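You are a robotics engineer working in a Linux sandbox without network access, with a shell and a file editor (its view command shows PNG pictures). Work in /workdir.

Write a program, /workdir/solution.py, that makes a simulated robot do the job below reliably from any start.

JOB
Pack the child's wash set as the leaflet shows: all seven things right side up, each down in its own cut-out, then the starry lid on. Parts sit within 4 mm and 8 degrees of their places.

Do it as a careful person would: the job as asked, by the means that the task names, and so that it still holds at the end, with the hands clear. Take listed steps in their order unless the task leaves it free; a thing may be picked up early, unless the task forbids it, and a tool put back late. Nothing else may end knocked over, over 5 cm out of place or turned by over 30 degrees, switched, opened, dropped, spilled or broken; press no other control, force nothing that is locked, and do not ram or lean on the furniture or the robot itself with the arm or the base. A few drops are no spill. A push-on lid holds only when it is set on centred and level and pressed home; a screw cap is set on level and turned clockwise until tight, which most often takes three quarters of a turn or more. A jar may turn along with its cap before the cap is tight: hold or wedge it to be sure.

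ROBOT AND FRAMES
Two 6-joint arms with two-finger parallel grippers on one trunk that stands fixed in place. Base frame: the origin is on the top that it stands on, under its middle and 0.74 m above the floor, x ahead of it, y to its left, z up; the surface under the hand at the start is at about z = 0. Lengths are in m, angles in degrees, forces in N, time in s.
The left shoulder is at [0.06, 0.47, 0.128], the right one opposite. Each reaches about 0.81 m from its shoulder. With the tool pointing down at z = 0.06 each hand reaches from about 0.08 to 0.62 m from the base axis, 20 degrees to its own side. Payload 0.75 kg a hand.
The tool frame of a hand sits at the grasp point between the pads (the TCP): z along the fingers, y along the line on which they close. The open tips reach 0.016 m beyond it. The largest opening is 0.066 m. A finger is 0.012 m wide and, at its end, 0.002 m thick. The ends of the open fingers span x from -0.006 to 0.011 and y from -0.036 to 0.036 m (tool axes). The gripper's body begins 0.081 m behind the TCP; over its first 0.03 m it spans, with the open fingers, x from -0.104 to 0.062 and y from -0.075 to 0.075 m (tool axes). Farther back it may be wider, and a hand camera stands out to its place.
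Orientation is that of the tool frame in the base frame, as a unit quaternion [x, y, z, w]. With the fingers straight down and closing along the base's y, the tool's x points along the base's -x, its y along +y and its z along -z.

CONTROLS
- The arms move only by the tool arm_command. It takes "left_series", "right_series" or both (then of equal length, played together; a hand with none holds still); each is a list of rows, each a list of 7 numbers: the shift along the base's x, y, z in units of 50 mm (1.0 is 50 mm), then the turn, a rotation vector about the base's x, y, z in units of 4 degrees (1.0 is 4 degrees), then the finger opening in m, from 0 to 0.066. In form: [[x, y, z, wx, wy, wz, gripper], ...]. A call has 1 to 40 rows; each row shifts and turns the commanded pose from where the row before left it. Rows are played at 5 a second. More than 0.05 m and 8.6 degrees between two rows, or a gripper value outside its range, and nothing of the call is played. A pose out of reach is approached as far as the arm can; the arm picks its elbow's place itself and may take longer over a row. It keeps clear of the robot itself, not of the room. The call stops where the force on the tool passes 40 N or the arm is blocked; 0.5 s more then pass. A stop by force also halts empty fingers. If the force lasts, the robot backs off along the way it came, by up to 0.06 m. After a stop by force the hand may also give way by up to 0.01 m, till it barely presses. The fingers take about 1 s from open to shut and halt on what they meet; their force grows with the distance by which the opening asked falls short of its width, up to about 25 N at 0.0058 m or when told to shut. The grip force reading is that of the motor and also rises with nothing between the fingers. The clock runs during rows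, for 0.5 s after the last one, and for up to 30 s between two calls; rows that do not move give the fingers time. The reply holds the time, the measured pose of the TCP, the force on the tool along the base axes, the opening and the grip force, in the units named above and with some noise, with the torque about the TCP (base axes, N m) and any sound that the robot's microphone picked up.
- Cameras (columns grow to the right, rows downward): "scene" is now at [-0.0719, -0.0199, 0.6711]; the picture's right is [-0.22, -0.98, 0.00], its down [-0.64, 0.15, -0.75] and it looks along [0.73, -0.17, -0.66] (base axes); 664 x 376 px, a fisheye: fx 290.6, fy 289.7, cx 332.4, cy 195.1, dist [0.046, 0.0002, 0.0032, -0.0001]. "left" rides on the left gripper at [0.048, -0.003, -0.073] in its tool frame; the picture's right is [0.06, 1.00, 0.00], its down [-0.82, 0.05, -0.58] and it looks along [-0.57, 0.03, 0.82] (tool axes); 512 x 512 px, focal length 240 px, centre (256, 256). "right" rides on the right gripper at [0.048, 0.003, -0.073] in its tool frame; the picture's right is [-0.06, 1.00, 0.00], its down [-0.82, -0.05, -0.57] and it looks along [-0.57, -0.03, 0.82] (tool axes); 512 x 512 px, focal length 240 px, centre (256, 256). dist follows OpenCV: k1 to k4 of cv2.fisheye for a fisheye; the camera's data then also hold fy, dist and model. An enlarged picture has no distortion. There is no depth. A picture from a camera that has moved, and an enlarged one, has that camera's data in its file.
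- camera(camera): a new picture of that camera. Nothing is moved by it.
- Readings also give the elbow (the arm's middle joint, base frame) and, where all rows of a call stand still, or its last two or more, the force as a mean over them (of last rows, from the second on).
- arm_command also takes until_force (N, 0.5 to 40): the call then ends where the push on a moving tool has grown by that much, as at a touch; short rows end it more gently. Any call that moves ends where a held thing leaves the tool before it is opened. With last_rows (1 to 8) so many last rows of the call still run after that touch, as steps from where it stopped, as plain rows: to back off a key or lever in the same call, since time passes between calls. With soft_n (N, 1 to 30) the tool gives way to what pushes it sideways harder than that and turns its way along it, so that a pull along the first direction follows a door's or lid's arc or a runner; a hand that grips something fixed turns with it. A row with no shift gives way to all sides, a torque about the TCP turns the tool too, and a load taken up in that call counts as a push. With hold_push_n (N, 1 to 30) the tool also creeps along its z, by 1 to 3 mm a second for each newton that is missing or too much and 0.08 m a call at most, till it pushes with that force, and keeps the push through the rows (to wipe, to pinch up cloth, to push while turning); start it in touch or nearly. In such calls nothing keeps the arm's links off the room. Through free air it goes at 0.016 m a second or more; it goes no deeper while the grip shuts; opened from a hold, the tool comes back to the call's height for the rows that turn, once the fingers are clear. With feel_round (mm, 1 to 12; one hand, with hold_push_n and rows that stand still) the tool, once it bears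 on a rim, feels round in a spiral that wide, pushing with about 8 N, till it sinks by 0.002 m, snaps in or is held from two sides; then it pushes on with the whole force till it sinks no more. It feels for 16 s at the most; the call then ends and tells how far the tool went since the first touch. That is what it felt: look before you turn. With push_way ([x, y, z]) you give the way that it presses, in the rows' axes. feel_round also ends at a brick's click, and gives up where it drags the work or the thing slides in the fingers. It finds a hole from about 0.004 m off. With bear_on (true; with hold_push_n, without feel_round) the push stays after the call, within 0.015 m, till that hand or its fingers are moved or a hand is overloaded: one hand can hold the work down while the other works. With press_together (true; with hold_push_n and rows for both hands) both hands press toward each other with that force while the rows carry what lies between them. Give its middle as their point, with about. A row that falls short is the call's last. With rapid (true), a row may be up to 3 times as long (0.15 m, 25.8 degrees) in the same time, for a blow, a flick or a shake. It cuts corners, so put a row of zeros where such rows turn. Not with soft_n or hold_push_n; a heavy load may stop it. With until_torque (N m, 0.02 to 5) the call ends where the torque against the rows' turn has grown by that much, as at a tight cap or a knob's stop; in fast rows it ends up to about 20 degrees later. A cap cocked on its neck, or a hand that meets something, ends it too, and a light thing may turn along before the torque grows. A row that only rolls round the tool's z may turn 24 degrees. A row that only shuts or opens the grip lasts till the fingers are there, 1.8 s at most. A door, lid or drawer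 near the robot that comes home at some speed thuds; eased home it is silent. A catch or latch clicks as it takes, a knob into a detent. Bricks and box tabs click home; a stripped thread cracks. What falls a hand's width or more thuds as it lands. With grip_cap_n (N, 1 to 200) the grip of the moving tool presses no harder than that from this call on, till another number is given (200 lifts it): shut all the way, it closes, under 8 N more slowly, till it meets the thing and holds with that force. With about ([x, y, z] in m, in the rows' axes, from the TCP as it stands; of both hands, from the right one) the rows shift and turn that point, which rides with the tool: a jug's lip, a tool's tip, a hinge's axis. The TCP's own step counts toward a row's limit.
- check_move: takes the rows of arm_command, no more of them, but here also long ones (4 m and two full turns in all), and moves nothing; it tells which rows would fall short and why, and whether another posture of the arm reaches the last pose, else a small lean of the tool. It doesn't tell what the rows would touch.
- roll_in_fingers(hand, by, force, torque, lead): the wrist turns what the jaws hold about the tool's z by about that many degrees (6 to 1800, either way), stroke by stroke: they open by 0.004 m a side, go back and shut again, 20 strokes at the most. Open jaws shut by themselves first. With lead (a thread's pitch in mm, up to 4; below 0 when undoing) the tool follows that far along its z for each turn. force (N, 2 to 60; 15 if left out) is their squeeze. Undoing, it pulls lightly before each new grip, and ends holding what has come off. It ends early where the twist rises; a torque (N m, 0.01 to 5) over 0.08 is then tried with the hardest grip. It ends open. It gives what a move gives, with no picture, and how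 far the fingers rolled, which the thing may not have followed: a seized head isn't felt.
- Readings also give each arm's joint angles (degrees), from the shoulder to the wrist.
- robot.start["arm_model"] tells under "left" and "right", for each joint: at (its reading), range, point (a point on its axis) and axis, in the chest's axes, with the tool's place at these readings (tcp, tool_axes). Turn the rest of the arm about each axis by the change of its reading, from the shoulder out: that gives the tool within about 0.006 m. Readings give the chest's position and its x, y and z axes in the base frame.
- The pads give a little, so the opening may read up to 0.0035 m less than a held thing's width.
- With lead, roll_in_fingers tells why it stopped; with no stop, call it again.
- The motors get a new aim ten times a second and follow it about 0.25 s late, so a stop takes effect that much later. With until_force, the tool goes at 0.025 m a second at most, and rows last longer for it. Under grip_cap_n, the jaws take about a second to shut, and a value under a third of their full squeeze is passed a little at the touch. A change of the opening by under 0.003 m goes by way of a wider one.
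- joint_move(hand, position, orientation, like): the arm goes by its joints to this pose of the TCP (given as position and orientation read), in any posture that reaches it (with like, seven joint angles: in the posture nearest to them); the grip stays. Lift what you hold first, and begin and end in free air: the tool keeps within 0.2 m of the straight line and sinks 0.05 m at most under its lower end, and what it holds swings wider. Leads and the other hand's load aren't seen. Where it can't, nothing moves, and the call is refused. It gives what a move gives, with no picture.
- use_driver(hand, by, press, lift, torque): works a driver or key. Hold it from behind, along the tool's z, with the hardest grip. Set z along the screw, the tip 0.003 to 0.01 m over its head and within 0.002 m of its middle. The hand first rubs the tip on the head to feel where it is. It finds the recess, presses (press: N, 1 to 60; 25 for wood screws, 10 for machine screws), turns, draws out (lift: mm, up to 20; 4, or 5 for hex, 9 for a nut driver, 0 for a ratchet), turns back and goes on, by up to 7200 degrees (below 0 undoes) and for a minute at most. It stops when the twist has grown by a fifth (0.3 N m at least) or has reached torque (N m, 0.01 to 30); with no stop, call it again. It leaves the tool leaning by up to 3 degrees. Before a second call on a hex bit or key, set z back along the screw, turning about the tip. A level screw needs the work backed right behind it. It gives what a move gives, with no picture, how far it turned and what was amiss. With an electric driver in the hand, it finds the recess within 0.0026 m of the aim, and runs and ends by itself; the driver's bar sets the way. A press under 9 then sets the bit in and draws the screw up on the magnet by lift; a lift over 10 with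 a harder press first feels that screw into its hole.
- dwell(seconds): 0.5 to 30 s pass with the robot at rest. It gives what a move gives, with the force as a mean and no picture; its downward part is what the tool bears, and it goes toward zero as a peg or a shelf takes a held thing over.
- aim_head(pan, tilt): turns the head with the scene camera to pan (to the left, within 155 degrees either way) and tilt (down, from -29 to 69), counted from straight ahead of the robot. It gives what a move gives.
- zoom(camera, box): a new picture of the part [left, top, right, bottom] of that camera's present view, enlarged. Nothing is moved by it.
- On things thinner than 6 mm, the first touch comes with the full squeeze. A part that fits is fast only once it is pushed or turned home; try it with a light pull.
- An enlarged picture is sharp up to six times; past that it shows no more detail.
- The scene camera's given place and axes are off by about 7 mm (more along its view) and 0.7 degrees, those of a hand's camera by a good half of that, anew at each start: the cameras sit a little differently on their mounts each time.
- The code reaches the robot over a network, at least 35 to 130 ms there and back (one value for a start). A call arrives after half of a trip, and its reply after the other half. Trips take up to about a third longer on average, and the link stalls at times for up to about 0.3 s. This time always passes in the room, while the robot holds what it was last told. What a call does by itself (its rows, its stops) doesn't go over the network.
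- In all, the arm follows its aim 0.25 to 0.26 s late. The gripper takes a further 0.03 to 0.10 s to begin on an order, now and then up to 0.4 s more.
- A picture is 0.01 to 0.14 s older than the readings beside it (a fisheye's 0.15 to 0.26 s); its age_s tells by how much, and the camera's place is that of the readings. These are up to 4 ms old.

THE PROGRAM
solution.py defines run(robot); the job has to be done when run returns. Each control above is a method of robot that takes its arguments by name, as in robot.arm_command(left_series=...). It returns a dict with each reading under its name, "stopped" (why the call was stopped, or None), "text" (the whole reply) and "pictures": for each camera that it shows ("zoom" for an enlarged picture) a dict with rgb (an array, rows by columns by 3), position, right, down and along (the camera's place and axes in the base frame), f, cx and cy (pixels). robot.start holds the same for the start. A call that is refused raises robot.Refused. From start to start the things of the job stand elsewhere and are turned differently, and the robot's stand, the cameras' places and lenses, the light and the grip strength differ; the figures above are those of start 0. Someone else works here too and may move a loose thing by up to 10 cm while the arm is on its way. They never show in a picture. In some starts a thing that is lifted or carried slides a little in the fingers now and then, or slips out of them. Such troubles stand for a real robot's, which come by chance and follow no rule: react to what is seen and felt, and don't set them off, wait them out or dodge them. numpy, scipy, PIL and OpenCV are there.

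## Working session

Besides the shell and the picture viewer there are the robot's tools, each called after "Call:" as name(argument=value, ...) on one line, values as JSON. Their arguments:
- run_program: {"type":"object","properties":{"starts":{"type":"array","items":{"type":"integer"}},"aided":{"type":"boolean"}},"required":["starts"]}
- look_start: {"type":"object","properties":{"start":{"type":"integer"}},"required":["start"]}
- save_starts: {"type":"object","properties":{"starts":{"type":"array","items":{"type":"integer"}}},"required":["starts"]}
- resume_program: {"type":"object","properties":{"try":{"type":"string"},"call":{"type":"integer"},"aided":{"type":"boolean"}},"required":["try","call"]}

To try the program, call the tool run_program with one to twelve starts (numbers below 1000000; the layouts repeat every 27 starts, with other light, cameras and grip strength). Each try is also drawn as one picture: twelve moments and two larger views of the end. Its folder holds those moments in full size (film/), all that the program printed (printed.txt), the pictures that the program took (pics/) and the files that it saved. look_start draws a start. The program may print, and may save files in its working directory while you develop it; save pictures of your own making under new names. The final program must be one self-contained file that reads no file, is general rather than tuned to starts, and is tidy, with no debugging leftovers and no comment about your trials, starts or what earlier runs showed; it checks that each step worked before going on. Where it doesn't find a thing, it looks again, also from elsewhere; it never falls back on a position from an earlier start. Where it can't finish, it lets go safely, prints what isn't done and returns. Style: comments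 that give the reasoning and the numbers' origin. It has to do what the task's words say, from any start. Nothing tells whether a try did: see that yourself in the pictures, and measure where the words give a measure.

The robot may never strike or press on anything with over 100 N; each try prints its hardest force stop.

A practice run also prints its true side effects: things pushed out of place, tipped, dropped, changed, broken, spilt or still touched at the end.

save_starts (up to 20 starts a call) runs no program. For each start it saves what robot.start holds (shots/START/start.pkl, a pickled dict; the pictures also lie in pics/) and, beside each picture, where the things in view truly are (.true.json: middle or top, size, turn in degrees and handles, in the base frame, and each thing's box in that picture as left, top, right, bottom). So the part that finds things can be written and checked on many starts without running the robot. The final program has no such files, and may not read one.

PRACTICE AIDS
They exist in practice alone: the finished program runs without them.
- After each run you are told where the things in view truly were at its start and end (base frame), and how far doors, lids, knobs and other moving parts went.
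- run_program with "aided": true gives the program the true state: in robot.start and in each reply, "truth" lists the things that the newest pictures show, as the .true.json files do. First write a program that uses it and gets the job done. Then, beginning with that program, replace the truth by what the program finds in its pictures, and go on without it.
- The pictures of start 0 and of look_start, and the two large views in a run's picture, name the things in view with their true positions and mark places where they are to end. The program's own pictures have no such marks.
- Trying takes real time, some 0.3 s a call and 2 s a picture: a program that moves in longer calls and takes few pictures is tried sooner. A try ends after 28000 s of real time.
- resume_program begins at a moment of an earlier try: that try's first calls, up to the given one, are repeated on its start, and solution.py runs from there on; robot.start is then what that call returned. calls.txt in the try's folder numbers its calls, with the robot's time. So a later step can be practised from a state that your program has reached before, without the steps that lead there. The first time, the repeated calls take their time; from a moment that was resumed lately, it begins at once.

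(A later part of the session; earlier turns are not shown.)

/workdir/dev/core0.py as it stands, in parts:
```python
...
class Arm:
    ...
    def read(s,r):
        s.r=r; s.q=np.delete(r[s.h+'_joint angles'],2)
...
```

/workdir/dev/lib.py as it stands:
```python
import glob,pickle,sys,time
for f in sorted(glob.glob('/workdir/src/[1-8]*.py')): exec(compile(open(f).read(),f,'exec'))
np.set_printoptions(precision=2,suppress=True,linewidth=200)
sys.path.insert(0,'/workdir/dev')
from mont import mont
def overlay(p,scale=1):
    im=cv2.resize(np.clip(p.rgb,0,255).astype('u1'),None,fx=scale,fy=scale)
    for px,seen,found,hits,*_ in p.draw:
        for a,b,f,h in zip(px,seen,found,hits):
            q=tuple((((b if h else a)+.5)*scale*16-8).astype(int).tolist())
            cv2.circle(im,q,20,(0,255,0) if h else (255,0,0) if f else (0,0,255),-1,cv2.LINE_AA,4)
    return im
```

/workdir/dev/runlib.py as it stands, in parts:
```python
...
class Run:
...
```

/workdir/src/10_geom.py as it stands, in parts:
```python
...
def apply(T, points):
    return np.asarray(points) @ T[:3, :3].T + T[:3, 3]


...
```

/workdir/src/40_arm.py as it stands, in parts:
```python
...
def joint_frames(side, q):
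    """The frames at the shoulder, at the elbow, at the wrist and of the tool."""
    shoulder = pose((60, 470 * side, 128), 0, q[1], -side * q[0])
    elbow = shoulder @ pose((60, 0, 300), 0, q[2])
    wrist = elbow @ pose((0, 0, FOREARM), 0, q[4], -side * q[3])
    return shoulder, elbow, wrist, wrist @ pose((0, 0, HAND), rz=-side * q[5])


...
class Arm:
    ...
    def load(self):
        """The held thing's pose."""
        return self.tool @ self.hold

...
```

```bash
cd /workdir && sed -n 301,520p src/60_job.py; cat src/90_run.py; cat tmp/e5.py; cat dev/exp.py dev/build.py dev/v.py
```

```text
    if is_seated(thing, found, box_place):
        table.set_packed(thing, nearest_home(thing, inverse(box_place) @ found.place))
    return thing in table.packed


# --------------------------------------------------------------------------------------
# The job
# --------------------------------------------------------------------------------------

class Job:
    TRIES = 8       # for one thing, before the others get their turn; then as many again

    def __init__(self, robot):
        self.robot, self.table = robot, Table(robot)
        self.arms = [Arm(robot, 'left'), Arm(robot, 'right')]
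        self.tries, self.failures, self.doubted = Counter(), [], set()
        self.lid_on = False

    def attempt(self, step, *arguments):
        try:
            step(*arguments)
            return True
        except (Setback, self.robot.Refused) as trouble:
            print(f'Setback: {trouble}.')
            note('SETBACK', trouble)  #DBG
            return False

    def park(self, arm):
        """Up and to the side, where the head sees the table past it. A load is kept lower."""
        goal = tool_pose((300, 400 * arm.side - 20, 170 if arm.held else 300), 0)
        if np.linalg.norm((arm.tool - goal)[:3, 3]) > 30:
            arm.rise(CLEAR - (lowest(arm.held, arm.load) if arm.held else apply(arm.tool, Fingers.TIP)[2]))
            travel(arm, goal, self.table)

    def clear(self, arm):
        """Whatever went before, leaves the hand empty and parked."""
        if not arm.in_step:
            arm.resume()
        if arm.asked == 0:
            arm.grip(0)         # a stop may have halted the fingers
        if arm.held and arm.opening < EMPTY:
            self.table.places[arm.held], arm.held = levelled(arm.load), None
        elif arm.held:
            self.park(arm)
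            self.table.survey(self.arms)
            goal = Planner(self.table, [arm], arm.held).set_down(arm, inverse(arm.hold), arm.opening)[1]
            put_on_table(arm, self.table.places[arm.held] if goal is None else goal, self.table)
        elif arm.asked == 0 and arm.opening > EMPTY:
            let_go(arm, arm.opening + 8)
        self.park(arm)

    def clear_both(self):
        for arm in sorted(self.arms, key=lambda arm: arm.held is not None):
            self.clear(arm)

    def views(self, arm, point):
        """Goes to each easy pose in turn from which the hand's camera looks down on a point."""
        way = unit((point - arm.shoulder) * [1, 1, 0])
        for back, height, lean in ((75, 200, 15), (150, 180, 25), (230, 160, 35), (300, 150, 40)):
            view = tool_pose((*(point - back * way)[:2], height), np.degrees(np.arctan2(way[1], way[0])), lean)
            q = arm.solve(view)
            if comfortable(q, -5) and Obstacles(self.table).gap(arm, view, q, gripper_points(WIDEST)) > 15:
                arm.asked = WIDEST
                travel(arm, view, self.table)
                yield arm.look()

    def calibrate(self, arm):
        """Learns how far the arm's readings are off, from a view of the box as the head found it."""
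        table = self.table
        self.clear_both()
        arm.find_fingertips()
        table.survey(self.arms)
        place = table.box_place
        for picture in self.views(arm, place[:3, 3]):
            found = locate(table.box, picture, place, 60, range(-9, 10, 3), [15, 15, 15, 4, 4, 4],
                           heights=(-10, 10), rough=20)
            note('level', arm.hand, found and (found.score, found.share, found.hits))  #DBG
            if found and found.share > 0.6:
                read, true = arm.read, place @ inverse(found.place) @ arm.tool
                self.park(arm)
                if not table.survey(self.arms) or misfit(table.box, table.box_place, place) > 3:
                    raise Setback('the box has been moved')
                arm.correct(read, true)
                note('   error', arm.shift, Rotation.from_matrix(arm.turn).as_rotvec(degrees=True))  #DBG
                return
        raise Setback(f"the {arm.hand} hand's camera doesn't find the box")

    def find(self, thing):
        """With the head; failing that with the hands, as the box may hide it from the head."""
        table = self.table
        if table.survey(self.arms, thing):
            return
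        points = apply(table.box_place, at_height(np.vstack([[0, 0], rectangle(380, 320)]), 0))
        if thing in table.places:
            points = np.vstack([points, table.places[thing][:3, 3]])
        for arm in self.arms:
            for point in points:
                picture = next(self.views(arm, point), None)
                if picture and table.find(thing, [picture], arm.look):
                    return
            self.park(arm)
        self.tries[thing] += 3
        raise Setback(f"I can't find the {thing.name}")

    def approach(self, thing):
        """Hovers over the thing: (its pose, the move). Plans anew if it lies otherwise than thought."""
        table = self.table
        for _ in range(3):
            expected = table.places[thing]
            move = Planner(table, [arm for arm in self.arms if arm.ready], thing, self.failures).plan()
            note('MOVE', thing.name, move.arm.hand, move.cost, move.final, 'lean', lean_of(expected @ move.grasp), 'opening', move.opening, 'goal', to_step(move.goal))  #DBG
            for arm in self.arms:
                if arm is not move.arm:
                    self.park(arm)
            self.failures.append((move.arm, expected @ move.grasp))     # till it has worked
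            move.arm.asked = move.opening
            travel(move.arm, hover_over(thing, expected, move.grasp), table)
            place = sight(move.arm, thing, table)
            if (np.linalg.norm((apply(place, thing.middle) - apply(expected, thing.middle))[:2]) < 14
                    and np.linalg.norm(to_step(inverse(expected) @ place)[3:]) < 8):
                return place, move
            self.failures.pop()
            table.record(thing, place)
        raise Setback(f"I can't make out how the {thing.name} lies")

    def check_contents(self):
        """Before the lid goes on: the box's pose as exactly as the head can tell, and a look inside.

        The hands see better than the head, so the head may doubt each thing only once.
        """
        table = self.table
        picture = table.head.look(block_round(table.box, table.box_place, 15))
        contents = table.contents(table.box_place)
        box = fit(table.box, picture, table.box_place, ON_TABLE, (8, 5, 3, 3), picture.mask(contents))
        note('box close', box.share, box.hits, to_step(inverse(table.box_place) @ box.place))  #DBG
        table.box_place = box.place
        for thing, place in table.contents(box.place):
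            found = fit(thing, picture, place, [2, 2, 2, 2, 2, 2], (8, 5, 3, 3),
                        table.walls_before(picture, apply(place, thing.middle)))
            if not is_seated(thing, found, box.place) and thing not in self.doubted:
                self.doubted.add(thing)
                table.set_packed(thing, None)
                raise Setback(f'the {thing.name} seems to be out of its place')

    def check_lid(self):
        """A lid that has caught on the rim is 9 mm too high at its middle, and 4 degrees aslant."""
        table = self.table
        place, table.box_place = see_lid(table.places[LID], table.box_place, table, self.arms)
        off = inverse(table.box_place @ HOMES[LID]) @ place
        note('lid seat', to_step(off))  #DBG
        self.lid_on = np.linalg.norm(off[:3, 3]) < 5 and tilt_of(off) < 2 and abs(yaw_of(off)) < 8
        return self.lid_on

    def put_home(self, arm, goal):
        thing, table = arm.held, self.table
        insertion = Insertion(arm, goal, table)
        insertion.run()
        if thing is LID:
            table.places[LID], table.box_place = insertion.goal(), insertion.box_place
            let_go(arm, thing.width + 16)
            self.park(arm)
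            seated = self.check_lid()
        else:
            table.places[thing] = goal
            let_go(arm, thing.width + 4)    # the box's wall leaves some fingers no more room
            seated = confirm_packed(arm, thing, insertion.goal(), insertion.box_place, table)
        if not seated:
            raise Setback(f"the {thing.name} isn't down in its place")

    def advance(self, thing):
        """One look over the table and one move of the thing: home, or to where it can go home from."""
        table = self.table
        self.clear_both()
        if len(self.failures) > 1:
            table.astray.add(thing)
        self.find(thing)
        in_box = table.over_box(apply(table.places[thing], thing.middle))
        if thing is LID and not in_box:
            self.check_contents()
        elif thing is LID and self.attempt(self.check_lid) and self.lid_on:
            return
        place, move = self.approach(thing)
        if not (in_box and thing is not LID and confirm_packed(move.arm, thing, place, table.box_place, table)):
            pick(thing, place, move, table)
            if move.final:
                self.put_home(move.arm, move.goal)
            else:
                put_on_table(move.arm, move.goal, table)
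        self.failures.clear()

    def undone(self):
        return [thing for thing in THINGS if thing not in self.table.packed] + [LID] * (not self.lid_on)

    def run(self):
        try:
            for arm in self.arms * 3:
                if not arm.ready:
                    self.attempt(self.calibrate, arm)
            while self.undone() and any(arm.ready for arm in self.arms):
                thing = min(self.undone()[:-1] or [LID], key=lambda thing: self.tries[thing] // self.TRIES)
                if self.tries[thing] >= 2 * self.TRIES:
                    break
                self.tries[thing] += 1
                self.attempt(self.advance, thing)
        finally:
            any(self.attempt(self.clear_both) for _ in range(3))
            names = ', '.join(thing.name for thing in self.undone())
            print(f'Not done: {names}.' if names else 'The set is packed and the lid is on.')


def run(robot):
    try:  #DBG
        Job(robot).run()  #DBG
    finally:  #DBG
        print('time', CLOCK[0]); dbg_save()  #DBG
    return  #DBG
    Job(robot).run()
import random
def run(robot):
    global carry
    rnd=random.Random(int(abs(robot.start['left_position'][0])*1e7)+SEED)
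    victims=set(rnd.sample(THINGS+[LID],NDROP)); real_carry=carry
    def carry(arm,goal,table):
        thing=arm.held
        if thing not in victims: return real_carry(arm,goal,table)
        victims.discard(thing)
        def play(commands):
            del arm.play
            rows=arm.rows(commands)[:40]; k=rnd.randrange(len(rows))
            rows=[r[:6]+[(thing.width+8)/1000 if i>=k else 0.0] for i,r in enumerate(rows)][:k+4]
            arm.take_readings(robot.arm_command(**{arm.hand+'_series':rows}))
            arm.take_readings(robot.arm_command(**{arm.hand+'_series':[[0]*6+[(thing.width+8)/1000]]*3}))
            arm.command,arm.in_step=arm.joints,False
            r=robot.camera(camera='scene'); next(COUNTER)
            t=[(x['centre'],x.get('tilt')) for x in r.get('truth',[]) if x['name'].endswith(thing.name)]
            print('DROP',thing.name,t); note('DROP',thing.name,t)
            raise Setback('dropped')
        arm.play=play
        real_carry(arm,goal,table)
    try: Job(robot).run()
    finally: print('time', CLOCK[0]); dbg_save()
SEED,NDROP=0,4
# python3 dev/exp.py FILE : builds solution.py from the library plus an experiment's run()
import glob,sys
t=''.join(open(f).read() for f in sorted(glob.glob('/workdir/src/[1-8]*.py')))+'\n'+open(sys.argv[1]).read()
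open('/workdir/solution.py','w').write(t); compile(t,'solution.py','exec')
import glob,sys
final='final' in sys.argv
t=''.join(open(f).read() for f in sorted(glob.glob('/workdir/src/*.py')))
if final: t=''.join(l for l in t.splitlines(True) if '#DBG' not in l)
open('/workdir/solution.py','w').write(t); compile(t,'solution.py','exec'); print(len(t.splitlines()),'lines')
# python3 dev/v.py RUN size cols  t1 t2 ... (times) or i12 (index)
import sys
exec(open('/workdir/dev/runlib.py').read())
r=Run(sys.argv[1]); size=int(sys.argv[2]); cols=int(sys.argv[3]); idx=[]
for a in sys.argv[4:]:
    if a[0]=='i': idx.append(int(a[1:]))
    else:
        f=r.at(float(a))
        if not f:
            f=[max(q['index'] for q in r.fits if q['t']<float(a))+1]
        idx+=f
mont([r.show(i,2 if size>600 else 1) for i in idx],min(cols,len(idx)),size,labels=idx); print(idx)
```

```bash
cd /workdir && grep -v -E "settle|search" runs/016_start3/log.txt | awk '$1>440 && $1<520' | cut -c1-220; cat dev/runlib.py; cat tmp/t9.py
```

```text
 440.2 held soap carton 0.71 65 [0.0 -0.0 -0.0 0.1 -0.0 0.2] sd [0.2 0.2 0.3 0.5 0.3 0.2] 42.90
 440.2 box 0.96 45 [0.1 0.2 -0.2 0.1 0.1 -0.0] sd [0.5 0.2 0.4 0.3 0.3 0.2]
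 440.2   lined 1.23 [1.2 0.0 -1.2 0.0 -0.1 0.2]
 442.9 held soap carton 0.67 61 [-0.0 -0.1 0.0 0.0 -0.0 0.3] sd [0.2 0.2 0.4 0.5 0.4 0.2] 42.90
 442.9 box 0.93 42 [-0.1 -1.9 0.3 0.1 0.2 0.3] sd [0.8 0.3 0.5 0.3 0.4 0.3]
 442.9   lowered 3.38 [1.4 0.6 2.9 0.6 -0.5 -0.2] [-0.8, 13.7, 2.9]
 448.0 box sight 0.00 0.89 81 [1.0 -2.4 0.3 0.4 1.0 0.3]
 448.0 seat soap carton 0.88 91 [-1.0 0.3 -0.9 -0.4 -0.7 0.0]
 448.0 travel left [300.0 380.0 300.0] via None gap 28.41 of 8 rows 27
 454.5 MOVE cream tin left 0.07 True lean 0.01 opening 66 goal [218.7 -44.3 5.0 0.0 0.0 16.4]
 454.5 travel left [64.8 291.7 93.0] via None gap -39.13 of -41.13 rows 15
 460.0 sight cream tin 0.86 0.81 29 [-1.6 -2.6 -0.9 0.4 -0.3 6.0]
 462.0 track cream tin 0.81 29 [0.2 0.1 0.7 -0.1 0.4 -0.0]
 463.4 track cream tin 0.81 29 [0.1 -0.0 0.1 -0.5 0.2 -0.0]
 465.0 gripped cream tin 45.70 [-0.5 -0.9 0.2 -0.7 0.3 -0.1]
 466.8 held cream tin 0.73 19 [-0.0 -0.4 0.6 -0.4 0.2 -0.0] sd [0.1 0.3 0.3 0.8 0.5 0.8] 45.70
 469.6 SETBACK the left arm was stopped: stopped in row 4 (left hand): the arm was blocked (upper arm on something outside); the commanded pose is now the measured one
 473.3 SETBACK the left arm was stopped: stopped in row 4 (left hand): the arm was blocked (upper arm on something outside); the commanded pose is now the measured one
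 476.6 travel left [300.0 380.0 170.0] via None gap -45.68 of -50.26 rows 15
 480.5 travel left [301.4 239.1 92.1] via None gap 63.00 of 8 rows 7
 484.1 held cream tin 1.00 26 [0.0 0.1 0.1 -0.0 0.2 -0.0] sd [0.1 0.3 0.3 0.7 0.5 0.8] 45.70
 488.1   down 8.00 -0.95
 489.4   down 2.00 -1.02
 490.6   down -4.00 3.99
 493.7 travel left [300.0 380.0 300.0] via None gap 60.49 of 8 rows 10
 496.5 MOVE cream tin left 0.06 True lean 0.04 opening 66 goal [218.7 -44.3 5.0 0.0 0.0 -28.6]
 496.5 travel left [305.4 237.9 93.0] via None gap 51.00 of 8 rows 10
 501.5 sight cream tin 0.86 0.81 29 [-2.6 -0.9 -0.8 -0.1 0.2 4.5]
 503.4 track cream tin 0.94 34 [0.5 0.2 0.4 -0.4 0.4 0.1]
 504.8 track cream tin 1.00 36 [0.2 -0.0 0.1 0.0 0.1 0.0]
 506.9 gripped cream tin 46.30 [-0.6 -0.1 0.5 0.2 0.4 0.1]
 508.7 held cream tin 1.00 28 [0.5 -0.4 -0.2 -0.4 -0.8 0.0] sd [0.3 0.3 0.3 0.6 0.6 0.8] 46.30
 508.7 travel left [219.4 -46.6 92.7] via None gap 15.47 of 8 rows 13
 512.3 held cream tin 1.00 24 [0.0 0.1 -0.1 0.2 0.0 -0.0] sd [0.5 0.5 0.7 1.1 1.1 0.8] 46.30
 512.3 box sight 0.00 0.98 118 [-2.0 0.2 0.2 -0.0 0.7 -0.0]
 512.3   lined 1.84 [-0.2 1.8 45.5 1.1 0.1 0.0]
 515.0 held cream tin 0.96 24 [0.1 -0.1 0.0 -0.2 -0.5 0.0] sd [0.3 0.4 0.5 0.9 0.9 0.8] 46.30
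 515.0 box 0.98 65 [0.5 0.4 -0.4 -0.0 -0.1 -0.0] sd [0.2 0.2 0.5 0.3 0.1 0.1]
 515.0   lined 0.72 [-0.3 0.7 2.7 0.9 0.0 -0.1]
 516.3 held cream tin 0.92 23 [0.1 -0.1 -0.1 -0.1 -0.3 0.0] sd [0.4 0.4 0.5 0.9 0.9 0.8] 46.30
 516.3 box 0.97 67 [-0.1 -0.1 0.1 0.0 0.0 0.0] sd [0.2 0.2 0.5 0.3 0.1 0.1]
 516.3   lined 0.47 [0.5 0.3 1.2 0.5 -0.3 -0.1]
 518.1 held cream tin 0.88 21 [-0.2 0.3 0.1 0.7 0.6 -0.0] sd [0.7 0.7 0.9 1.4 1.5 0.8] 46.30
 518.1 box 1.00 63 [0.2 0.1 -0.2 -0.1 0.1 0.0] sd [0.3 0.4 0.7 0.3 0.1 0.2]
 518.1   lowered 2.02 [-0.9 0.5 0.7 2.0 1.2 -0.4] [-4.9, 13.3, 0.3]
exec(open('/workdir/dev/lib.py').read())
import json,os
from PIL import Image
class Run:
    def __init__(s,name):
        s.dir="/workdir/runs/"+name
        d=pickle.load(open(s.dir+'/fits.pkl','rb')); s.fits,s.moves=d[:2]; s.locates=d[2] if len(d)>2 else []
        s.files=[f for f in sorted(glob.glob(s.dir+'/pics/*.png'),key=lambda f:int(os.path.basename(f).split('_')[0])) if not os.path.basename(f).startswith('000_')]
    def data(s,i):
        f=s.files[i]; j=json.load(open(f[:-4]+'.json')); j['rgb']=np.array(Image.open(f).convert('RGB')); return j
    def picture(s,rec):
        j=s.data(rec['index']); p=Picture(j,rec['place'],rec['gain']); p.draw=[]
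        p.hidden=cv2.imdecode(rec['hidden'],0); return p
    def shape(s,rec):
        n=rec['name']
        if n=='box': return Box({t:o for t,o in CUT_OUTS.items() if t.name in rec['cuts']})
        if n=='fingers': return Fingers(40)
        return [t for t in THINGS+[LID] if t.name==n][0]
    def show(s,i,scale=1,hid=False):
        recs=[r for r in s.fits if r['index']==i]
        if not recs: return s.data(i)['rgb']
        p=s.picture(recs[0]); last={}
        for r in recs:
            if r['name'] not in last or r['share']>last[r['name']]['share']: last[r['name']]=r
        p.draw=[r['draw'] for r in last.values()]
        if hid: p.rgb[cv2.imdecode(recs[-1]['hidden'],0)>0]*=0.6
        return overlay(p,scale)
    def at(s,t,name=None):
        return sorted({r['index'] for r in s.fits+s.locates if abs(r['t']-t)<0.06 and (name is None or r['name']==name)})
exec(open('dev/lib.py').read())
import json
names={'shampoo':'travel shampoo','soap carton':'honey soap carton','lid':'starry lid'}
class R: pass
def layout(s):
    r=R(); r.start=pickle.load(open(f'shots/{s}/start.pkl','rb')); tr={}
    for c in('scene','left','right'):
        j=json.load(open(f'shots/{s}/pics/000_{c}.true.json')); tr.update({t['name']:t for t in (j if isinstance(j,list) else j['things'])})
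    P=lambda n:pose(np.r_[tr[n]['centre'][:2],0]*1e3,rz=tr[n]['yaw'])
    t=Table(r); t.box_place=P('wash set box'); t.edges={'left':565}
    if 'wash set leaflet' in tr: t.leaflet=P('wash set leaflet')@pose(rz=90)@pose((-96.5,0,0))
    t.places={th:P(names.get(th.name,th.name)) for th in THINGS+[LID] if names.get(th.name,th.name) in tr}
    t.edges['left']=max(565,max(X[1,3] for X in t.places.values())+100)
    return t,[Arm(r,'left'),Arm(r,'right')]
if __name__=='__main__':
  for s in map(int,sys.argv[1:]):
    t,arms=layout(s); o=[]; t0=time.time()
    for th in THINGS+[LID]:
        if th not in t.places: o.append('?'); continue
        w=''
        try:
            for k in range(3):
                m=Planner(t,arms,th).plan(); T=t.places[th]@m.grasp
                w+='%s%+.0f/%.1f%s'%(m.arm.hand[0],np.degrees(np.arcsin(-m.grasp[2,0])),m.cost,'' if m.opening>=min(66,th.width+18) else 'n')
                if m.final: break
                t.places[th]=m.goal; w+='>'
        except Setback as e: w+='FAIL'
        o.append(w); pass
        if th is not LID: t.set_packed(th,HOMES[th])
    print(s,'  '.join(o),'%.0fs'%(time.time()-t0),flush=True)
```

```bash
cd /workdir && ls runs/016_start3 runs/016_start3/film; grep -n -E "46[0-9]\.|47[0-9]\." runs/016_start3/calls.txt | head -30 | cut -c1-200; grep -E "edges|error|leaflet" runs/016_start3/log.txt; cat > tmp/g1.py <<'EOF'
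exec(open('/workdir/dev/runlib.py').read())
r=Run('016_start3')
for m in r.moves:
    if 455<m[0]<480: print(m[0],m[1],'start',m[2],'end',m[5],len(m[3]), 'elbow', joint_frames(1,m[5])[1][:3,3], 'upper', apply(joint_frames(1,m[5])[0],[0,0,290]))
EOF
python3 tmp/g1.py
```

```text
runs/016_start3:
calls.txt
film
film.png
fits.pkl
log.txt
pics
printed.txt
solution.py

runs/016_start3/film:
00_0s.png
01_31s.png
02_66s.png
03_105s.png
04_140s.png
05_180s.png
06_234s.png
07_288s.png
08_356s.png
09_448s.png
10_580s.png
11_688s.png
336:336 460.0 s arm_command
337:337 460.1 s zoom
338:338 462.0 s arm_command
339:339 462.1 s zoom
340:340 463.4 s arm_command
341:341 463.5 s zoom
342:342 465.0 s arm_command
343:343 466.8 s arm_command
344:344 466.9 s zoom
345:345 469.6 s arm_command
346:346 470.4 s joint_move
347:347 471.4 s arm_command
348:348 473.3 s arm_command
349:349 474.2 s joint_move
350:350 475.2 s arm_command
351:351 476.6 s arm_command
   9.7 leaflet [506.4 70.0 1.5] 0.63
   9.7 leaflet [499.4 70.0 0.0] 0.68
   9.7 edges {'left': np.float64(611.0), 'far': np.float64(729.0), 'right': np.float64(587.0)} correction [-0.2 7.6 8.2 0.1 0.0 -0.0]
  25.8    error [-5.1 -9.4 0.4] [-0.7 0.7 2.6]
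  44.8    error [-14.1 0.8 4.4] [3.7 0.4 -1.8]
460.0 left start [ 19.04 -17.86  94.79  -0.63 102.66  16.15] end [ 87.12 -30.68 145.04  -0.93  66.23  -5.09] 15 elbow [ 54.91 571.34 416.62] upper [ 52.57 617.79 377.41]
462.0 left start [ 86.88 -30.76 145.14  -0.94  66.28  -5.33] end [ 88.34 -23.16 150.6   -1.47  53.48  -3.2 ] 4 elbow [ 58.18 532.78 427.42] upper [ 56.7  583.99 394.64]
463.4 left start [ 88.15 -23.2  150.72  -1.47  53.44  -3.51] end [ 88.15 -19.6  152.58  -1.06  48.21  -3.41] 2 elbow [ 58.57 514.09 430.74] upper [ 56.85 567.23 401.2 ]
466.8 left start [ 87.63 -19.55 152.79  -0.63  47.79  -4.37] end [ 87.65 -30.32 145.24  -0.68  65.94  -4.33] 5 elbow [ 55.92 569.58 417.25] upper [ 54.   616.29 378.33]
476.6 left start [ 87.17 -32.88 133.06  -0.26  85.82  -5.23] end [ 87.28 -32.88 126.01  -0.31  93.84  -5.07] 3 elbow [ 54.67 582.35 412.52] upper [ 52.54 627.26 371.55]
```

```bash
cd /workdir && cat shots/3/pics/000_scene.true.json | python3 -c "
import json,sys
j=json.load(sys.stdin)
for t in (j if isinstance(j,list) else j['things']): print(t['name'],t['centre'],t.get('size'),t.get('yaw'))"; python3 -c "
import pickle
s=pickle.load(open('/workdir/shots/3/start.pkl','rb'))
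print(s['arm_model']['left'])
print(s['left_elbow'],s['left_joint angles'])"
```

```text
wash set box [0.211, 0.038, 0.024] [0.266, 0.201, 0.048] 13.0
toothbrush carton [0.427, 0.299, 0.011] [0.16, 0.022, 0.022] -67.0
balm tin [0.447, 0.095, 0.011] [0.034, 0.034, 0.022] 115.0
tooth gel carton [0.336, 0.42, 0.013] [0.108, 0.03, 0.026] -84.0
travel shampoo [0.331, 0.236, 0.013] [0.096, 0.04, 0.026] -94.0
honey soap carton [0.542, 0.364, 0.012] [0.062, 0.044, 0.024] 148.0
cream tin [0.067, 0.302, 0.012] [0.048, 0.048, 0.024] -123.0
bath boat [0.146, 0.234, 0.02] [0.062, 0.036, 0.039] -68.0
starry lid [0.423, -0.307, 0.024] [0.275, 0.21, 0.047] 78.0
wash set leaflet [0.595, 0.082, 0.133] [0.42, 0.193, 0.265] -89.0
{'at': [48.79, -4.09, 0.0, 76.71, 0.01, 108.43, 48.64], 'range': [[-175.0, 175.0], [-104.0, 70.0], [0.0, 0.0], [2.0, 178.0], [-175.0, 175.0], [-105.0, 126.0], [-175.0, 175.0]], 'point': [[0.06, 0.47, -0.048], [0.06, 0.47, 0.0], [0.06, 0.47, 0.0], [0.085, 0.4414, 0.3035], [0.2108, 0.2978, 0.3633], [0.2736, 0.226, 0.3931], [0.2724, 0.2274, 0.2884]], 'axis': [[0.0, 0.0, -1.0], [0.7523, 0.6588, 0.0], [0.0, 0.0, 0.0], [0.7523, 0.6588, 0.0], [-0.6287, 0.718, -0.2987], [0.7524, 0.6587, -0.0002], [0.0122, -0.0137, 0.9998]], 'slides': [False, False, False, False, False, False, False], 'tcp': [0.2713, 0.2287, 0.1934], 'tool_axes': [[-0.9999, 0.0018, 0.0114], [0.0019, 0.9999, 0.0136], [-0.0114, 0.0137, -0.9998]]}
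[0.0846, 0.4398, 0.431] [48.8, -4.1, 0.0, 76.7, 0.0, 108.4, 48.6]
```

View /workdir/shots/3/pics/000_scene.png

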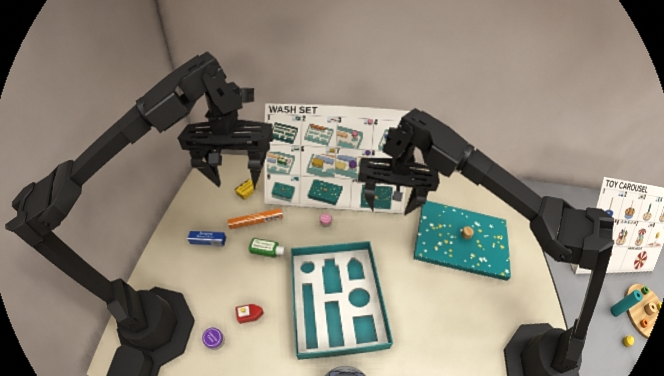

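```bash
cd /workdir && grep -v -E "search" runs/016_start3/log.txt | awk '$1>355 && $1<412' | grep -v -E " held | box " | cut -c1-160; cat > tmp/g1.py <<'EOF'
exec(open('/workdir/dev/runlib.py').read())
r=Run('016_start3')
for m in r.moves:
    if 368<m[0]<392: print(m[0],'start',m[2],'want',m[3][-1]-m[2],'got',m[5]-m[2],'bias',m[6],m[10])
EOF
python3 tmp/g1.py
```

```text
 356.2    settle [-0.8 0.5 -1.6 -0.1]
 357.2    settle [-0.1 0.6 -0.2 -0.1]
 357.2   lined 1.33 [-1.3 1.2 0.3 -0.2 -0.1 0.1]
 359.3   lowered 11.75 [-1.1 1.2 11.5 -0.4 -0.2 -0.4] [-1.4, 11.2, 10.3]
 360.9   lined 1.36 [-1.2 0.3 0.9 -0.4 -0.4 -0.5]
 360.9    settle [-1.2 0.0 -1.0 0.5]
 362.3    settle [0.5 -1.1 0.4 -0.0]
 363.3    settle [0.1 -0.2 -0.3 -0.0]
 363.3   lined 1.25 [-1.2 0.0 0.5 -0.7 -0.3 0.0]
 363.3    settle [-1.2 -0.3 -0.5 -0.0]
 364.8    settle [-0.1 0.0 -0.5 -0.0]
 364.8   lined 1.10 [-1.1 0.5 0.4 -0.6 -0.3 0.1]
 364.8    settle [-1.1 0.2 -0.4 -0.1]
 366.2    settle [0.3 -0.3 0.2 -0.1]
 366.2   lined 1.00 [-1.0 -0.1 -0.2 -0.8 -0.3 0.0]
 368.1   lowered 11.40 [-0.7 1.1 11.0 -0.8 -0.3 -0.6] [-1.5, 13.6, 8.6]
 369.8 SETBACK the soap carton doesn't go down into its place
 372.8 travel left [300.0 380.0 170.0] via None gap 16.81 of 8 rows 27
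 379.1 travel left [302.3 240.0 92.7] via None gap 63.00 of 8 rows 7
 385.0    settle [-0.4 0.9 -0.6 -0.1]
 386.3   down 8.00 -0.20
 387.5   down 2.00 0.03
 388.7   down -4.00 4.73
 391.8 travel left [300.0 380.0 300.0] via None gap 59.58 of 8 rows 10
 394.6 MOVE soap carton left 0.33 True lean 0.12 opening 62 goal [141.8 -60.9 5.0 0.0 0.0 15.2]
 394.6 travel left [301.9 238.3 93.1] via None gap 51.74 of 8 rows 29
 403.4 sight soap carton 0.85 0.72 75 [-4.1 -1.2 0.1 -0.6 0.7 -0.3]
368.1 start [ 82.02  40.44  63.91  -2.56  76.54 -84.88] want [ 0.09  1.91 -0.77  0.    0.    0.05] got [ 0.14  0.78 -0.94  0.06  0.12 -0.19] bias [ 0.12  0.09 -0.08 -0.04 -0.24  0.05] [-1.5, 13.6, 8.6]
369.8 start [ 82.01  41.29  62.87  -2.54  76.78 -85.16] want [-0.   -0.54  0.21  0.    0.    0.  ] got [ 0.1  -0.37  0.03 -0.08  0.15  0.05] bias [ 0.12  0.09 -0.08 -0.04 -0.24  0.05] [2.5, -14.8, -2.3]
372.8 start [ 82.11  40.73  63.14  -2.61  76.64 -85.1 ] want [-0.   -2.07 -5.54  0.06  7.6  -0.35] got [-0.02 -2.39 -4.82  0.17  7.32 -0.48] bias [ 0.12  0.09 -0.08 -0.04 -0.24  0.05] [-0.1, -1.3, -4.9]
379.1 start [ 82.09  38.34  58.32  -2.44  83.95 -85.58] want [-63.23 -56.62  61.94   1.57  -6.42 102.06] got [-63.51 -56.39  61.45   1.82  -6.09 101.66] bias [ 0.12  0.09 -0.08 -0.04 -0.24  0.05] [6.3, -3.0, 1.5]
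383.2 start [ 18.58 -18.06 119.78  -0.62  77.87  16.07] want [ 23.18  19.44  -4.56   0.54 -13.32  23.01] got [ 23.13  19.36  -4.34   0.47 -13.89  23.3 ] bias [ 0.21  0.02  0.08 -0.14 -0.35  0.19] [-4.2, 5.4, -0.3]
385.0 start [ 41.71   1.37 115.42  -0.1   64.01  39.41] want [ 0.03  5.07  4.79  0.1  -9.9  -0.37] got [ 0.02  5.08  4.64  0.24 -9.85 -0.39] bias [ 0.23  0.04  0.01 -0.11 -0.17  0.09] [0.5, 0.5, 1.5]
386.3 start [ 41.74   6.45 120.06   0.14  54.15  39.02] want [-0.07  1.31 -0.24  0.    0.   -0.14] got [-0.15  1.32 -0.21  0.1  -0.13 -0.32] bias [ 0.23  0.04  0.06 -0.17 -0.18  0.09] [-4.9, 3.8, -0.3]
387.5 start [ 41.59   7.77 119.85   0.23  54.02  38.7 ] want [ 0.02  1.24 -0.34  0.    0.    0.07] got [ 0.03  1.26 -0.37 -0.08 -0.07  0.08] bias [ 0.23  0.04  0.06 -0.17 -0.18  0.09] [-4.8, 4.6, 0.2]
388.7 start [ 41.62   9.02 119.48   0.15  53.95  38.78] want [ 0.03  1.27 -0.33  0.    0.    0.09] got [ 0.18  0.67 -0.66 -0.31  0.21  0.48] bias [ 0.23  0.04  0.06 -0.17 -0.18  0.09] [-6.0, 5.5, 8.0]
391.8 start [ 41.83  10.33 118.78   0.09  54.16  39.36] want [ 0.19 -6.75 -5.66  0.   12.42  0.2 ] got [ 0.21 -6.85 -5.71 -0.08 12.48  0.26] bias [ 0.23  0.04  0.06 -0.17 -0.18  0.09] [1.0, 0.9, -4.9]
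```

```bash
cd /workdir && grep -v -E "search" runs/016_start3/log.txt | awk '$1>296 && $1<368' | cut -c1-150 | head -120
```

```text
 296.6 held soap carton 0.81 72 [-0.1 -0.0 0.1 -0.1 0.2 0.1] sd [0.2 0.2 0.3 0.5 0.4 0.2] 43.00
 296.6 box sight 0.00 0.95 75 [-1.8 0.2 1.1 -1.5 0.5 0.2]
 296.6   lined 2.36 [-2.2 0.5 43.8 -2.2 0.9 -0.4]
 298.5    settle [-1.4 0.6 0.5 -0.1]
 299.6    settle [-0.4 -0.8 1.4 -0.2]
 300.6    settle [-0.3 0.4 -1.7 -0.1]
 300.6 held soap carton 0.84 74 [0.1 -0.1 0.0 -0.1 -0.4 0.2] sd [0.2 0.2 0.3 0.5 0.3 0.2] 43.00
 300.6 box 0.82 51 [-0.2 0.4 -2.9 -0.4 0.3 -0.0] sd [0.3 0.4 0.7 0.3 0.4 0.2]
 300.6   lined 1.11 [-1.0 0.5 7.7 0.2 0.3 0.2]
 300.6    settle [-1.1 0.1 -7.7 -0.2]
 302.3    settle [0.7 -0.1 0.4 0.4]
 303.3    settle [-0.6 1.1 -1.2 0.0]
 304.3    settle [-0.0 0.0 -0.7 0.0]
 304.3 held soap carton 0.78 69 [0.0 -0.1 0.0 -0.1 0.0 0.1] sd [0.2 0.2 0.3 0.5 0.3 0.2] 43.00
 304.3 box 0.90 46 [1.3 0.5 -0.9 -0.3 0.2 0.2] sd [0.9 0.3 0.6 0.3 0.3 0.2]
 304.3   lined 2.77 [-2.7 -0.1 1.5 -0.1 -0.0 -0.2]
 304.3    settle [-2.6 -0.7 -1.5 0.2]
 305.7    settle [-1.3 -0.8 -0.2 0.2]
 306.7    settle [-0.5 -0.4 -0.4 0.2]
 306.7 held soap carton 0.83 74 [-0.0 -0.1 -0.0 -0.1 -0.0 0.2] sd [0.2 0.2 0.3 0.5 0.3 0.2] 43.00
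 306.7 box 0.92 46 [0.8 0.1 -0.7 -0.2 0.0 0.0] sd [0.5 0.2 0.4 0.3 0.3 0.2]
 306.7   lined 2.27 [-2.2 -0.1 1.0 0.1 -0.1 -0.1]
 306.7    settle [-2.1 -0.6 -1.0 0.1]
 308.1    settle [-1.0 -0.4 -0.5 -0.3]
 309.2    settle [-0.0 0.0 -0.2 0.1]
 309.2 held soap carton 0.82 73 [-0.0 -0.0 0.0 -0.1 0.0 0.2] sd [0.2 0.2 0.3 0.5 0.3 0.2] 43.00
 309.2 box 0.90 45 [0.6 0.3 -0.6 -0.1 0.1 0.0] sd [0.6 0.2 0.5 0.3 0.4 0.2]
 309.2   lined 1.77 [-1.7 -0.0 0.7 0.2 -0.2 -0.1]
 309.2    settle [-1.7 -0.4 -0.7 0.1]
 310.7    settle [-0.3 0.5 0.4 0.0]
 310.7 held soap carton 0.82 73 [-0.0 -0.1 0.0 -0.1 -0.0 0.2] sd [0.2 0.2 0.3 0.5 0.3 0.2] 43.00
 310.7 box 0.96 48 [0.2 0.1 -0.0 0.1 0.2 0.1] sd [0.5 0.2 0.4 0.3 0.3 0.2]
 310.7   lined 1.79 [-1.7 0.7 -0.2 0.3 -0.4 -0.2]
 310.7    settle [-1.8 0.3 0.1 0.2]
 312.0    settle [-0.3 -0.2 0.4 0.1]
 312.0 held soap carton 0.81 72 [-0.0 -0.0 0.0 -0.0 0.0 0.2] sd [0.2 0.2 0.3 0.5 0.3 0.2] 43.00
 312.0 box 0.96 47 [0.1 0.1 0.1 0.1 0.1 0.1] sd [0.4 0.2 0.4 0.3 0.2 0.2]
 312.0   lined 1.73 [-1.6 0.1 -0.2 0.1 -0.4 -0.3]
 312.0    settle [-1.6 -0.3 0.2 0.3]
 313.5    settle [0.2 -1.9 -0.2 -0.2]
 314.5    settle [-0.0 -0.2 0.7 0.0]
 314.5 held soap carton 0.84 75 [-0.0 -0.0 0.0 -0.0 0.0 0.2] sd [0.2 0.2 0.3 0.5 0.3 0.2] 43.00
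 314.5 box 0.94 46 [-0.1 -0.1 -0.0 -0.0 0.0 -0.1] sd [0.5 0.2 0.4 0.3 0.3 0.2]
 316.5 held soap carton 0.83 74 [0.2 -0.1 0.0 -0.1 -0.8 0.1] sd [0.2 0.2 0.3 0.5 0.4 0.2] 43.00
 316.5 box 0.91 43 [0.2 1.8 0.2 -0.1 -0.1 0.3] sd [0.6 0.2 0.5 0.3 0.4 0.2]
 316.5   lowered 11.42 [-0.9 1.4 10.7 -0.3 -1.2 -0.4] [-1.0, 12.7, 9.3]
 318.2 held soap carton 0.82 73 [0.0 -0.1 -0.0 -0.1 -0.1 0.1] sd [0.2 0.2 0.3 0.5 0.3 0.2] 43.00
 318.2 box 0.96 46 [0.4 0.6 0.0 -0.0 0.0 0.1] sd [0.5 0.2 0.4 0.3 0.3 0.2]
 318.2   lined 1.19 [-1.0 0.3 -1.3 -0.3 -1.4 -0.4]
 319.6    settle [0.1 0.1 0.6 -0.2]
 319.6 held soap carton 0.82 73 [-0.0 -0.0 -0.0 -0.1 -0.0 0.1] sd [0.2 0.2 0.3 0.5 0.3 0.2] 43.00
 319.6 box 0.96 46 [-0.4 0.0 -0.3 -0.0 0.1 0.1] sd [0.4 0.2 0.4 0.3 0.2 0.2]
 319.6   lined 1.10 [-1.1 0.4 -0.2 -0.2 -0.3 0.1]
 319.6    settle [-1.1 0.2 0.2 -0.1]
 321.1    settle [0.5 0.0 0.8 -0.1]
 321.1 held soap carton 0.83 74 [-0.0 -0.1 0.0 -0.1 0.0 0.1] sd [0.2 0.2 0.3 0.5 0.3 0.2] 43.00
 321.1 box 0.94 45 [0.1 0.0 -0.1 -0.0 0.0 0.0] sd [0.4 0.2 0.4 0.3 0.2 0.2]
 321.1   lined 1.07 [-1.0 0.2 -0.7 -0.1 -0.3 0.1]
 321.1    settle [-1.1 -0.0 0.7 -0.1]
 322.4    settle [0.6 -0.2 0.5 -0.1]
 322.4 held soap carton 0.84 74 [0.0 -0.0 0.0 -0.0 -0.0 0.1] sd [0.2 0.2 0.3 0.5 0.3 0.2] 43.00
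 322.4 box 0.94 46 [-0.0 0.0 -0.0 0.0 -0.0 0.0] sd [0.4 0.2 0.4 0.3 0.2 0.2]
 322.4   lined 0.98 [-1.0 0.1 -0.4 -0.1 -0.3 0.1]
 324.6 held soap carton 0.83 73 [-0.0 -0.1 0.0 -0.0 -0.0 0.1] sd [0.2 0.2 0.3 0.5 0.3 0.2] 43.00
 324.6 box 0.91 43 [0.2 2.2 0.2 -0.1 -0.2 0.3] sd [0.6 0.2 0.5 0.3 0.4 0.2]
 324.6   lowered 11.29 [-0.4 1.7 11.2 -0.1 -0.1 -0.7] [-1.7, 14.3, 9.2]
 326.1 held soap carton 0.83 73 [0.0 -0.0 -0.0 -0.0 -0.0 0.1] sd [0.2 0.2 0.3 0.5 0.3 0.2] 43.00
 326.1 box 0.94 44 [0.4 0.5 -0.0 0.0 0.1 0.2] sd [0.5 0.2 0.4 0.3 0.3 0.2]
 326.1   lined 1.26 [-0.9 0.0 -0.6 -0.4 -0.2 -0.8]
 326.1    settle [-0.9 -0.2 0.6 0.8]
 327.6    settle [0.5 0.3 0.2 0.4]
 327.6 held soap carton 0.82 72 [-0.0 -0.0 0.0 -0.1 0.0 0.1] sd [0.2 0.2 0.3 0.5 0.4 0.2] 43.00
 327.6 box 0.96 46 [0.1 -0.1 -0.1 0.1 0.1 0.1] sd [0.4 0.2 0.4 0.3 0.2 0.2]
 327.6   lined 0.97 [-0.8 0.6 0.2 -0.3 -0.4 -0.5]
 327.6    settle [-0.9 0.3 -0.2 0.5]
 328.9    settle [0.5 0.7 -0.2 -0.0]
 330.0    settle [-0.3 -0.6 -0.7 -0.0]
 331.0    settle [-0.4 0.0 -0.8 -0.0]
 331.0 held soap carton 0.82 73 [-0.0 -0.1 0.0 -0.1 0.0 0.1] sd [0.2 0.2 0.3 0.5 0.3 0.2] 43.00
 331.0 box 0.94 47 [0.2 0.2 -0.1 0.0 0.0 0.0] sd [0.5 0.2 0.4 0.3 0.2 0.2]
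 331.0   lined 1.76 [-1.7 0.4 0.9 -0.1 -0.5 -0.0]
 331.0    settle [-1.8 -0.1 -0.9 0.0]
 332.5    settle [0.3 -0.8 0.6 -0.1]
 333.5    settle [0.1 0.8 0.0 0.2]
 334.5    settle [0.3 0.1 -0.3 -0.2]
 334.5 held soap carton 0.82 73 [0.0 -0.0 -0.0 -0.0 -0.1 0.1] sd [0.2 0.2 0.3 0.5 0.4 0.2] 43.00
 334.5 box 0.96 46 [-0.2 0.1 0.1 -0.0 0.0 0.0] sd [0.4 0.2 0.4 0.3 0.2 0.2]
 334.5   lined 0.79 [-0.7 0.5 0.3 -0.6 -0.6 0.2]
 336.6 held soap carton 0.82 73 [0.0 -0.0 -0.1 -0.0 -0.1 0.1] sd [0.2 0.2 0.3 0.5 0.4 0.2] 43.00
 336.6 box 0.91 43 [0.3 2.1 0.5 -0.1 -0.2 0.4] sd [0.6 0.2 0.5 0.3 0.4 0.2]
 336.6   lowered 11.20 [-0.9 1.0 10.7 -0.7 -0.4 -0.6] [-1.6, 12.3, 9.0]
 338.2 held soap carton 0.84 74 [-0.0 -0.1 0.0 -0.1 0.0 0.1] sd [0.2 0.2 0.3 0.5 0.3 0.2] 43.00
 338.2 box 0.96 47 [0.2 0.3 -0.2 0.0 0.1 0.1] sd [0.5 0.2 0.4 0.3 0.3 0.2]
 338.2   lined 1.89 [-1.6 0.9 0.7 -0.4 -0.5 -0.8]
 338.2    settle [-1.7 0.4 -0.7 0.8]
 339.6    settle [-0.2 -1.3 0.5 -0.1]
 340.6    settle [-0.5 1.3 -0.4 -0.1]
 341.7    settle [-0.1 0.2 -0.3 -0.0]
 341.7 held soap carton 0.83 73 [-0.0 -0.0 0.0 -0.0 0.1 0.1] sd [0.2 0.2 0.3 0.5 0.4 0.2] 43.00
 341.7 box 0.96 48 [0.2 -0.0 -0.3 0.0 0.1 0.1] sd [0.4 0.2 0.4 0.3 0.2 0.2]
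 341.7   lined 1.68 [-1.6 0.5 0.7 -0.5 -0.5 -0.1]
 341.7    settle [-1.7 0.0 -0.7 0.1]
 343.1    settle [0.0 -0.6 1.1 0.1]
 344.1    settle [-1.0 -0.5 0.3 -0.3]
 345.1    settle [-1.3 1.2 -1.0 0.1]
 346.2 held soap carton 0.82 73 [-0.0 -0.1 -0.0 -0.1 0.0 0.1] sd [0.2 0.2 0.3 0.5 0.4 0.2] 43.00
 346.2 box 0.96 48 [0.1 0.2 0.2 0.1 -0.0 0.0] sd [0.4 0.2 0.4 0.3 0.2 0.2]
 346.2   lined 1.52 [-1.5 -0.1 0.2 -0.2 -0.3 -0.1]
 346.2    settle [-1.4 -0.5 -0.2 0.1]
 347.6    settle [0.1 0.0 -0.7 0.0]
 347.6 held soap carton 0.83 73 [0.0 -0.1 -0.0 -0.1 -0.0 0.1] sd [0.2 0.2 0.3 0.5 0.3 0.2] 43.00
 347.6 box 0.96 48 [-0.1 0.4 -0.2 -0.0 -0.0 -0.0] sd [0.4 0.1 0.4 0.3 0.2 0.2]
 347.6   lined 1.11 [-1.1 0.3 0.8 -0.2 -0.3 0.0]
 347.6    settle [-1.1 0.0 -0.8 -0.0]
 349.2    settle [0.7 -1.1 1.5 -0.0]
 350.2    settle [-0.6 0.8 -1.5 -0.0]
 351.2    settle [0.4 -0.6 0.8 -0.0]
 352.2 held soap carton 0.83 74 [-0.0 -0.0 -0.0 0.0 -0.1 0.1] sd [0.2 0.2 0.3 0.5 0.3 0.2] 43.00
 352.2 box 0.82 45 [-0.4 -0.6 0.2 -0.0 0.1 0.0] sd [0.5 0.2 0.4 0.3 0.3 0.2]
 352.2   lined 2.43 [-0.2 2.4 2.7 -0.2 -0.4 0.0]
```

```bash
cd /workdir && cat > tmp/g1.py <<'EOF'
exec(open('/workdir/dev/runlib.py').read())
r=Run('016_start3')
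M=[m for m in r.moves if m[1]=='left']
for m,n in zip(M,M[1:]):
    if 300<m[0]<335: print('%.1f'%m[0],'q0 %.2f'%m[2][0],'want',(m[3][-1]-m[2])[:3],'cmd',(m[4]-m[2])[:3],'got',(m[5]-m[2])[:3],'creep',(n[2]-m[5]),m[10])
EOF
python3 tmp/g1.py
```

```text
300.6 q0 81.19 want [ 0.06 -0.1  -0.1 ] cmd [ 0.32 -2.26 -0.91] got [-0.02 -0.13 -0.39] creep [-0.11  0.07 -0.13 -0.03  0.03 -0.08] [0.8, 0.8, -4.3]
302.3 q0 81.06 want [ 0.12  1.01 -0.28] cmd [ 0.4   0.38 -1.  ] got [ 0.15  1.1  -0.37] creep [0. 0. 0. 0. 0. 0.] [-1.9, 12.0, -0.3]
303.3 q0 81.21 want [-0.07 -0.03 -0.02] cmd [-0.4  -2.23 -0.31] got [-0.13 -0.19  0.02] creep [0. 0. 0. 0. 0. 0.] [1.8, -11.8, -3.3]
304.3 q0 81.08 want [0.04 0.01 0.22] cmd [ 0.33 -1.38  0.28] got [ 0.04 -0.03  0.14] creep [-0.17  0.1  -0.17  0.03  0.11 -0.17] [-0.1, -6.8, -0.2]
305.7 q0 80.96 want [ 0.3   0.24 -0.13] cmd [ 0.59 -0.36 -0.8 ] got [ 0.15 -0.01  0.28] creep [0. 0. 0. 0. 0. 0.] [-1.5, 11.7, -0.8]
306.7 q0 81.12 want [ 0.15  0.1  -0.13] cmd [ 0.49 -0.36 -0.94] got [ 0.09  0.04 -0.12] creep [-0.1   0.07 -0.1   0.03  0.06 -0.03] [-0.5, 8.5, 1.4]
308.1 q0 81.11 want [ 0.24  0.17 -0.11] cmd [ 0.6  -0.27 -0.92] got [ 0.14  0.11 -0.1 ] creep [0. 0. 0. 0. 0. 0.] [0.0, 9.1, -0.7]
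309.2 q0 81.25 want [ 0.12  0.1  -0.08] cmd [ 0.51 -0.33 -0.9 ] got [ 0.11 -0.02  0.09] creep [-0.14  0.03 -0.05  0.05  0.01 -0.1 ] [-0.9, 8.6, 0.4]
310.7 q0 81.22 want [ 0.19  0.12 -0.07] cmd [ 0.59 -0.27 -0.94] got [ 0.19  0.14 -0.02] creep [-0.17 -0.02 -0.01  0.04 -0.01 -0.21] [-0.6, 7.3, 0.7]
312.0 q0 81.24 want [ 0.2  -0.09  0.13] cmd [ 0.59 -2.01 -0.06] got [ 0.18 -0.    0.06] creep [-0.16  0.03 -0.11  0.07  0.1  -0.2 ] [2.0, -9.5, -2.8]
313.5 q0 81.27 want [ 0.18 -0.02 -0.  ] cmd [ 0.58 -2.03 -0.55] got [ 0.15 -0.12  0.15] creep [0. 0. 0. 0. 0. 0.] [0.6, 0.8, -4.4]
314.5 q0 81.42 want [ 0.01  0.26 -0.43] cmd [ 0.11 -0.19 -1.4 ] got [ 0.    0.4  -0.53] creep [-0.18  0.09 -0.17  0.09  0.04 -0.21] [-1.8, 11.6, -0.3]
316.5 q0 81.25 want [ 0.12  1.81 -0.6 ] cmd [ 0.53  1.3  -1.54] got [ 0.2   0.82 -0.98] creep [-0.18  0.04 -0.09  0.05  0.02 -0.19] [-1.0, 12.7, 9.3]
318.2 q0 81.27 want [-0.   -0.55  0.2 ] cmd [ 0.11 -2.59  0.02] got [ 0.15 -0.18  0.04] creep [-0.13  0.   -0.12 -0.03  0.06 -0.2 ] [1.3, -10.2, -3.3]
319.6 q0 81.28 want [ 0.72 -0.05 -0.13] cmd [ 1.12 -2.1  -1.07] got [ 0.66 -0.16  0.17] creep [-0.16  0.09 -0.17 -0.03  0.11 -0.16] [1.3, -3.6, -4.9]
321.1 q0 81.79 want [ 0.12 -0.08  0.09] cmd [ 0.55 -2.08 -0.19] got [ 0.16 -0.08  0.25] creep [-0.14  0.04 -0.08 -0.05  0.01 -0.11] [1.6, -13.8, -2.9]
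322.4 q0 81.81 want [ 0.12 -0.11  0.07] cmd [ 0.53 -2.12 -0.26] got [ 0.16 -0.08  0.11] creep [-0.15  0.04 -0.07 -0.05  0.   -0.14] [2.2, -11.5, -2.4]
324.6 q0 81.82 want [ 0.09  1.88 -0.69] cmd [ 0.49  1.39 -1.79] got [ 0.21  1.05 -1.53] creep [-0.17  0.01  0.02  0.05 -0.07 -0.19] [-1.7, 14.3, 9.2]
326.1 q0 81.86 want [-0.   -0.55  0.2 ] cmd [ 0.1  -2.58 -0.14] got [ 0.11 -0.29  0.13] creep [-0.12  0.1  -0.23 -0.01  0.2  -0.22] [1.0, -7.8, -3.8]
327.6 q0 81.85 want [ 0.1  -0.07  0.01] cmd [ 0.5  -2.1  -0.73] got [ 0.15 -0.12  0.14] creep [-0.14  0.01 -0.07  0.02  0.05 -0.19] [1.3, -8.5, -2.8]
328.9 q0 81.85 want [ 0.09 -0.04  0.1 ] cmd [ 0.47 -2.05 -0.29] got [ 0.11 -0.04  0.07] creep [0. 0. 0. 0. 0. 0.] [2.1, -12.4, -2.6]
330.0 q0 81.97 want [-0.06 -0.05  0.14] cmd [-0.29 -2.06 -0.24] got [-0.1  -0.2   0.26] creep [0. 0. 0. 0. 0. 0.] [0.0, -5.7, -3.0]
331.0 q0 81.86 want [ 0.04  0.17 -0.17] cmd [ 0.43 -0.24 -1.35] got [-0.    0.04 -0.09] creep [-0.12  0.    0.01 -0.02 -0.1  -0.07] [-0.4, 9.9, 0.2]
332.5 q0 81.74 want [0.19 0.09 0.01] cmd [ 0.66 -0.28 -0.83] got [ 0.22  0.25 -0.14] creep [0. 0. 0. 0. 0. 0.] [0.4, 4.5, 0.0]
333.5 q0 81.95 want [-0.02  0.02 -0.16] cmd [-0.17 -0.4  -1.32] got [ 0.01  0.4  -0.85] creep [0. 0. 0. 0. 0. 0.] [-1.7, 11.9, -1.1]
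334.5 q0 81.96 want [-0.03 -0.1   0.18] cmd [-0.24 -2.2   0.  ] got [ 0.01 -0.17  0.26] creep [-0.14  0.06 -0.13  0.    0.01 -0.1 ] [2.0, -15.0, -2.3]
```

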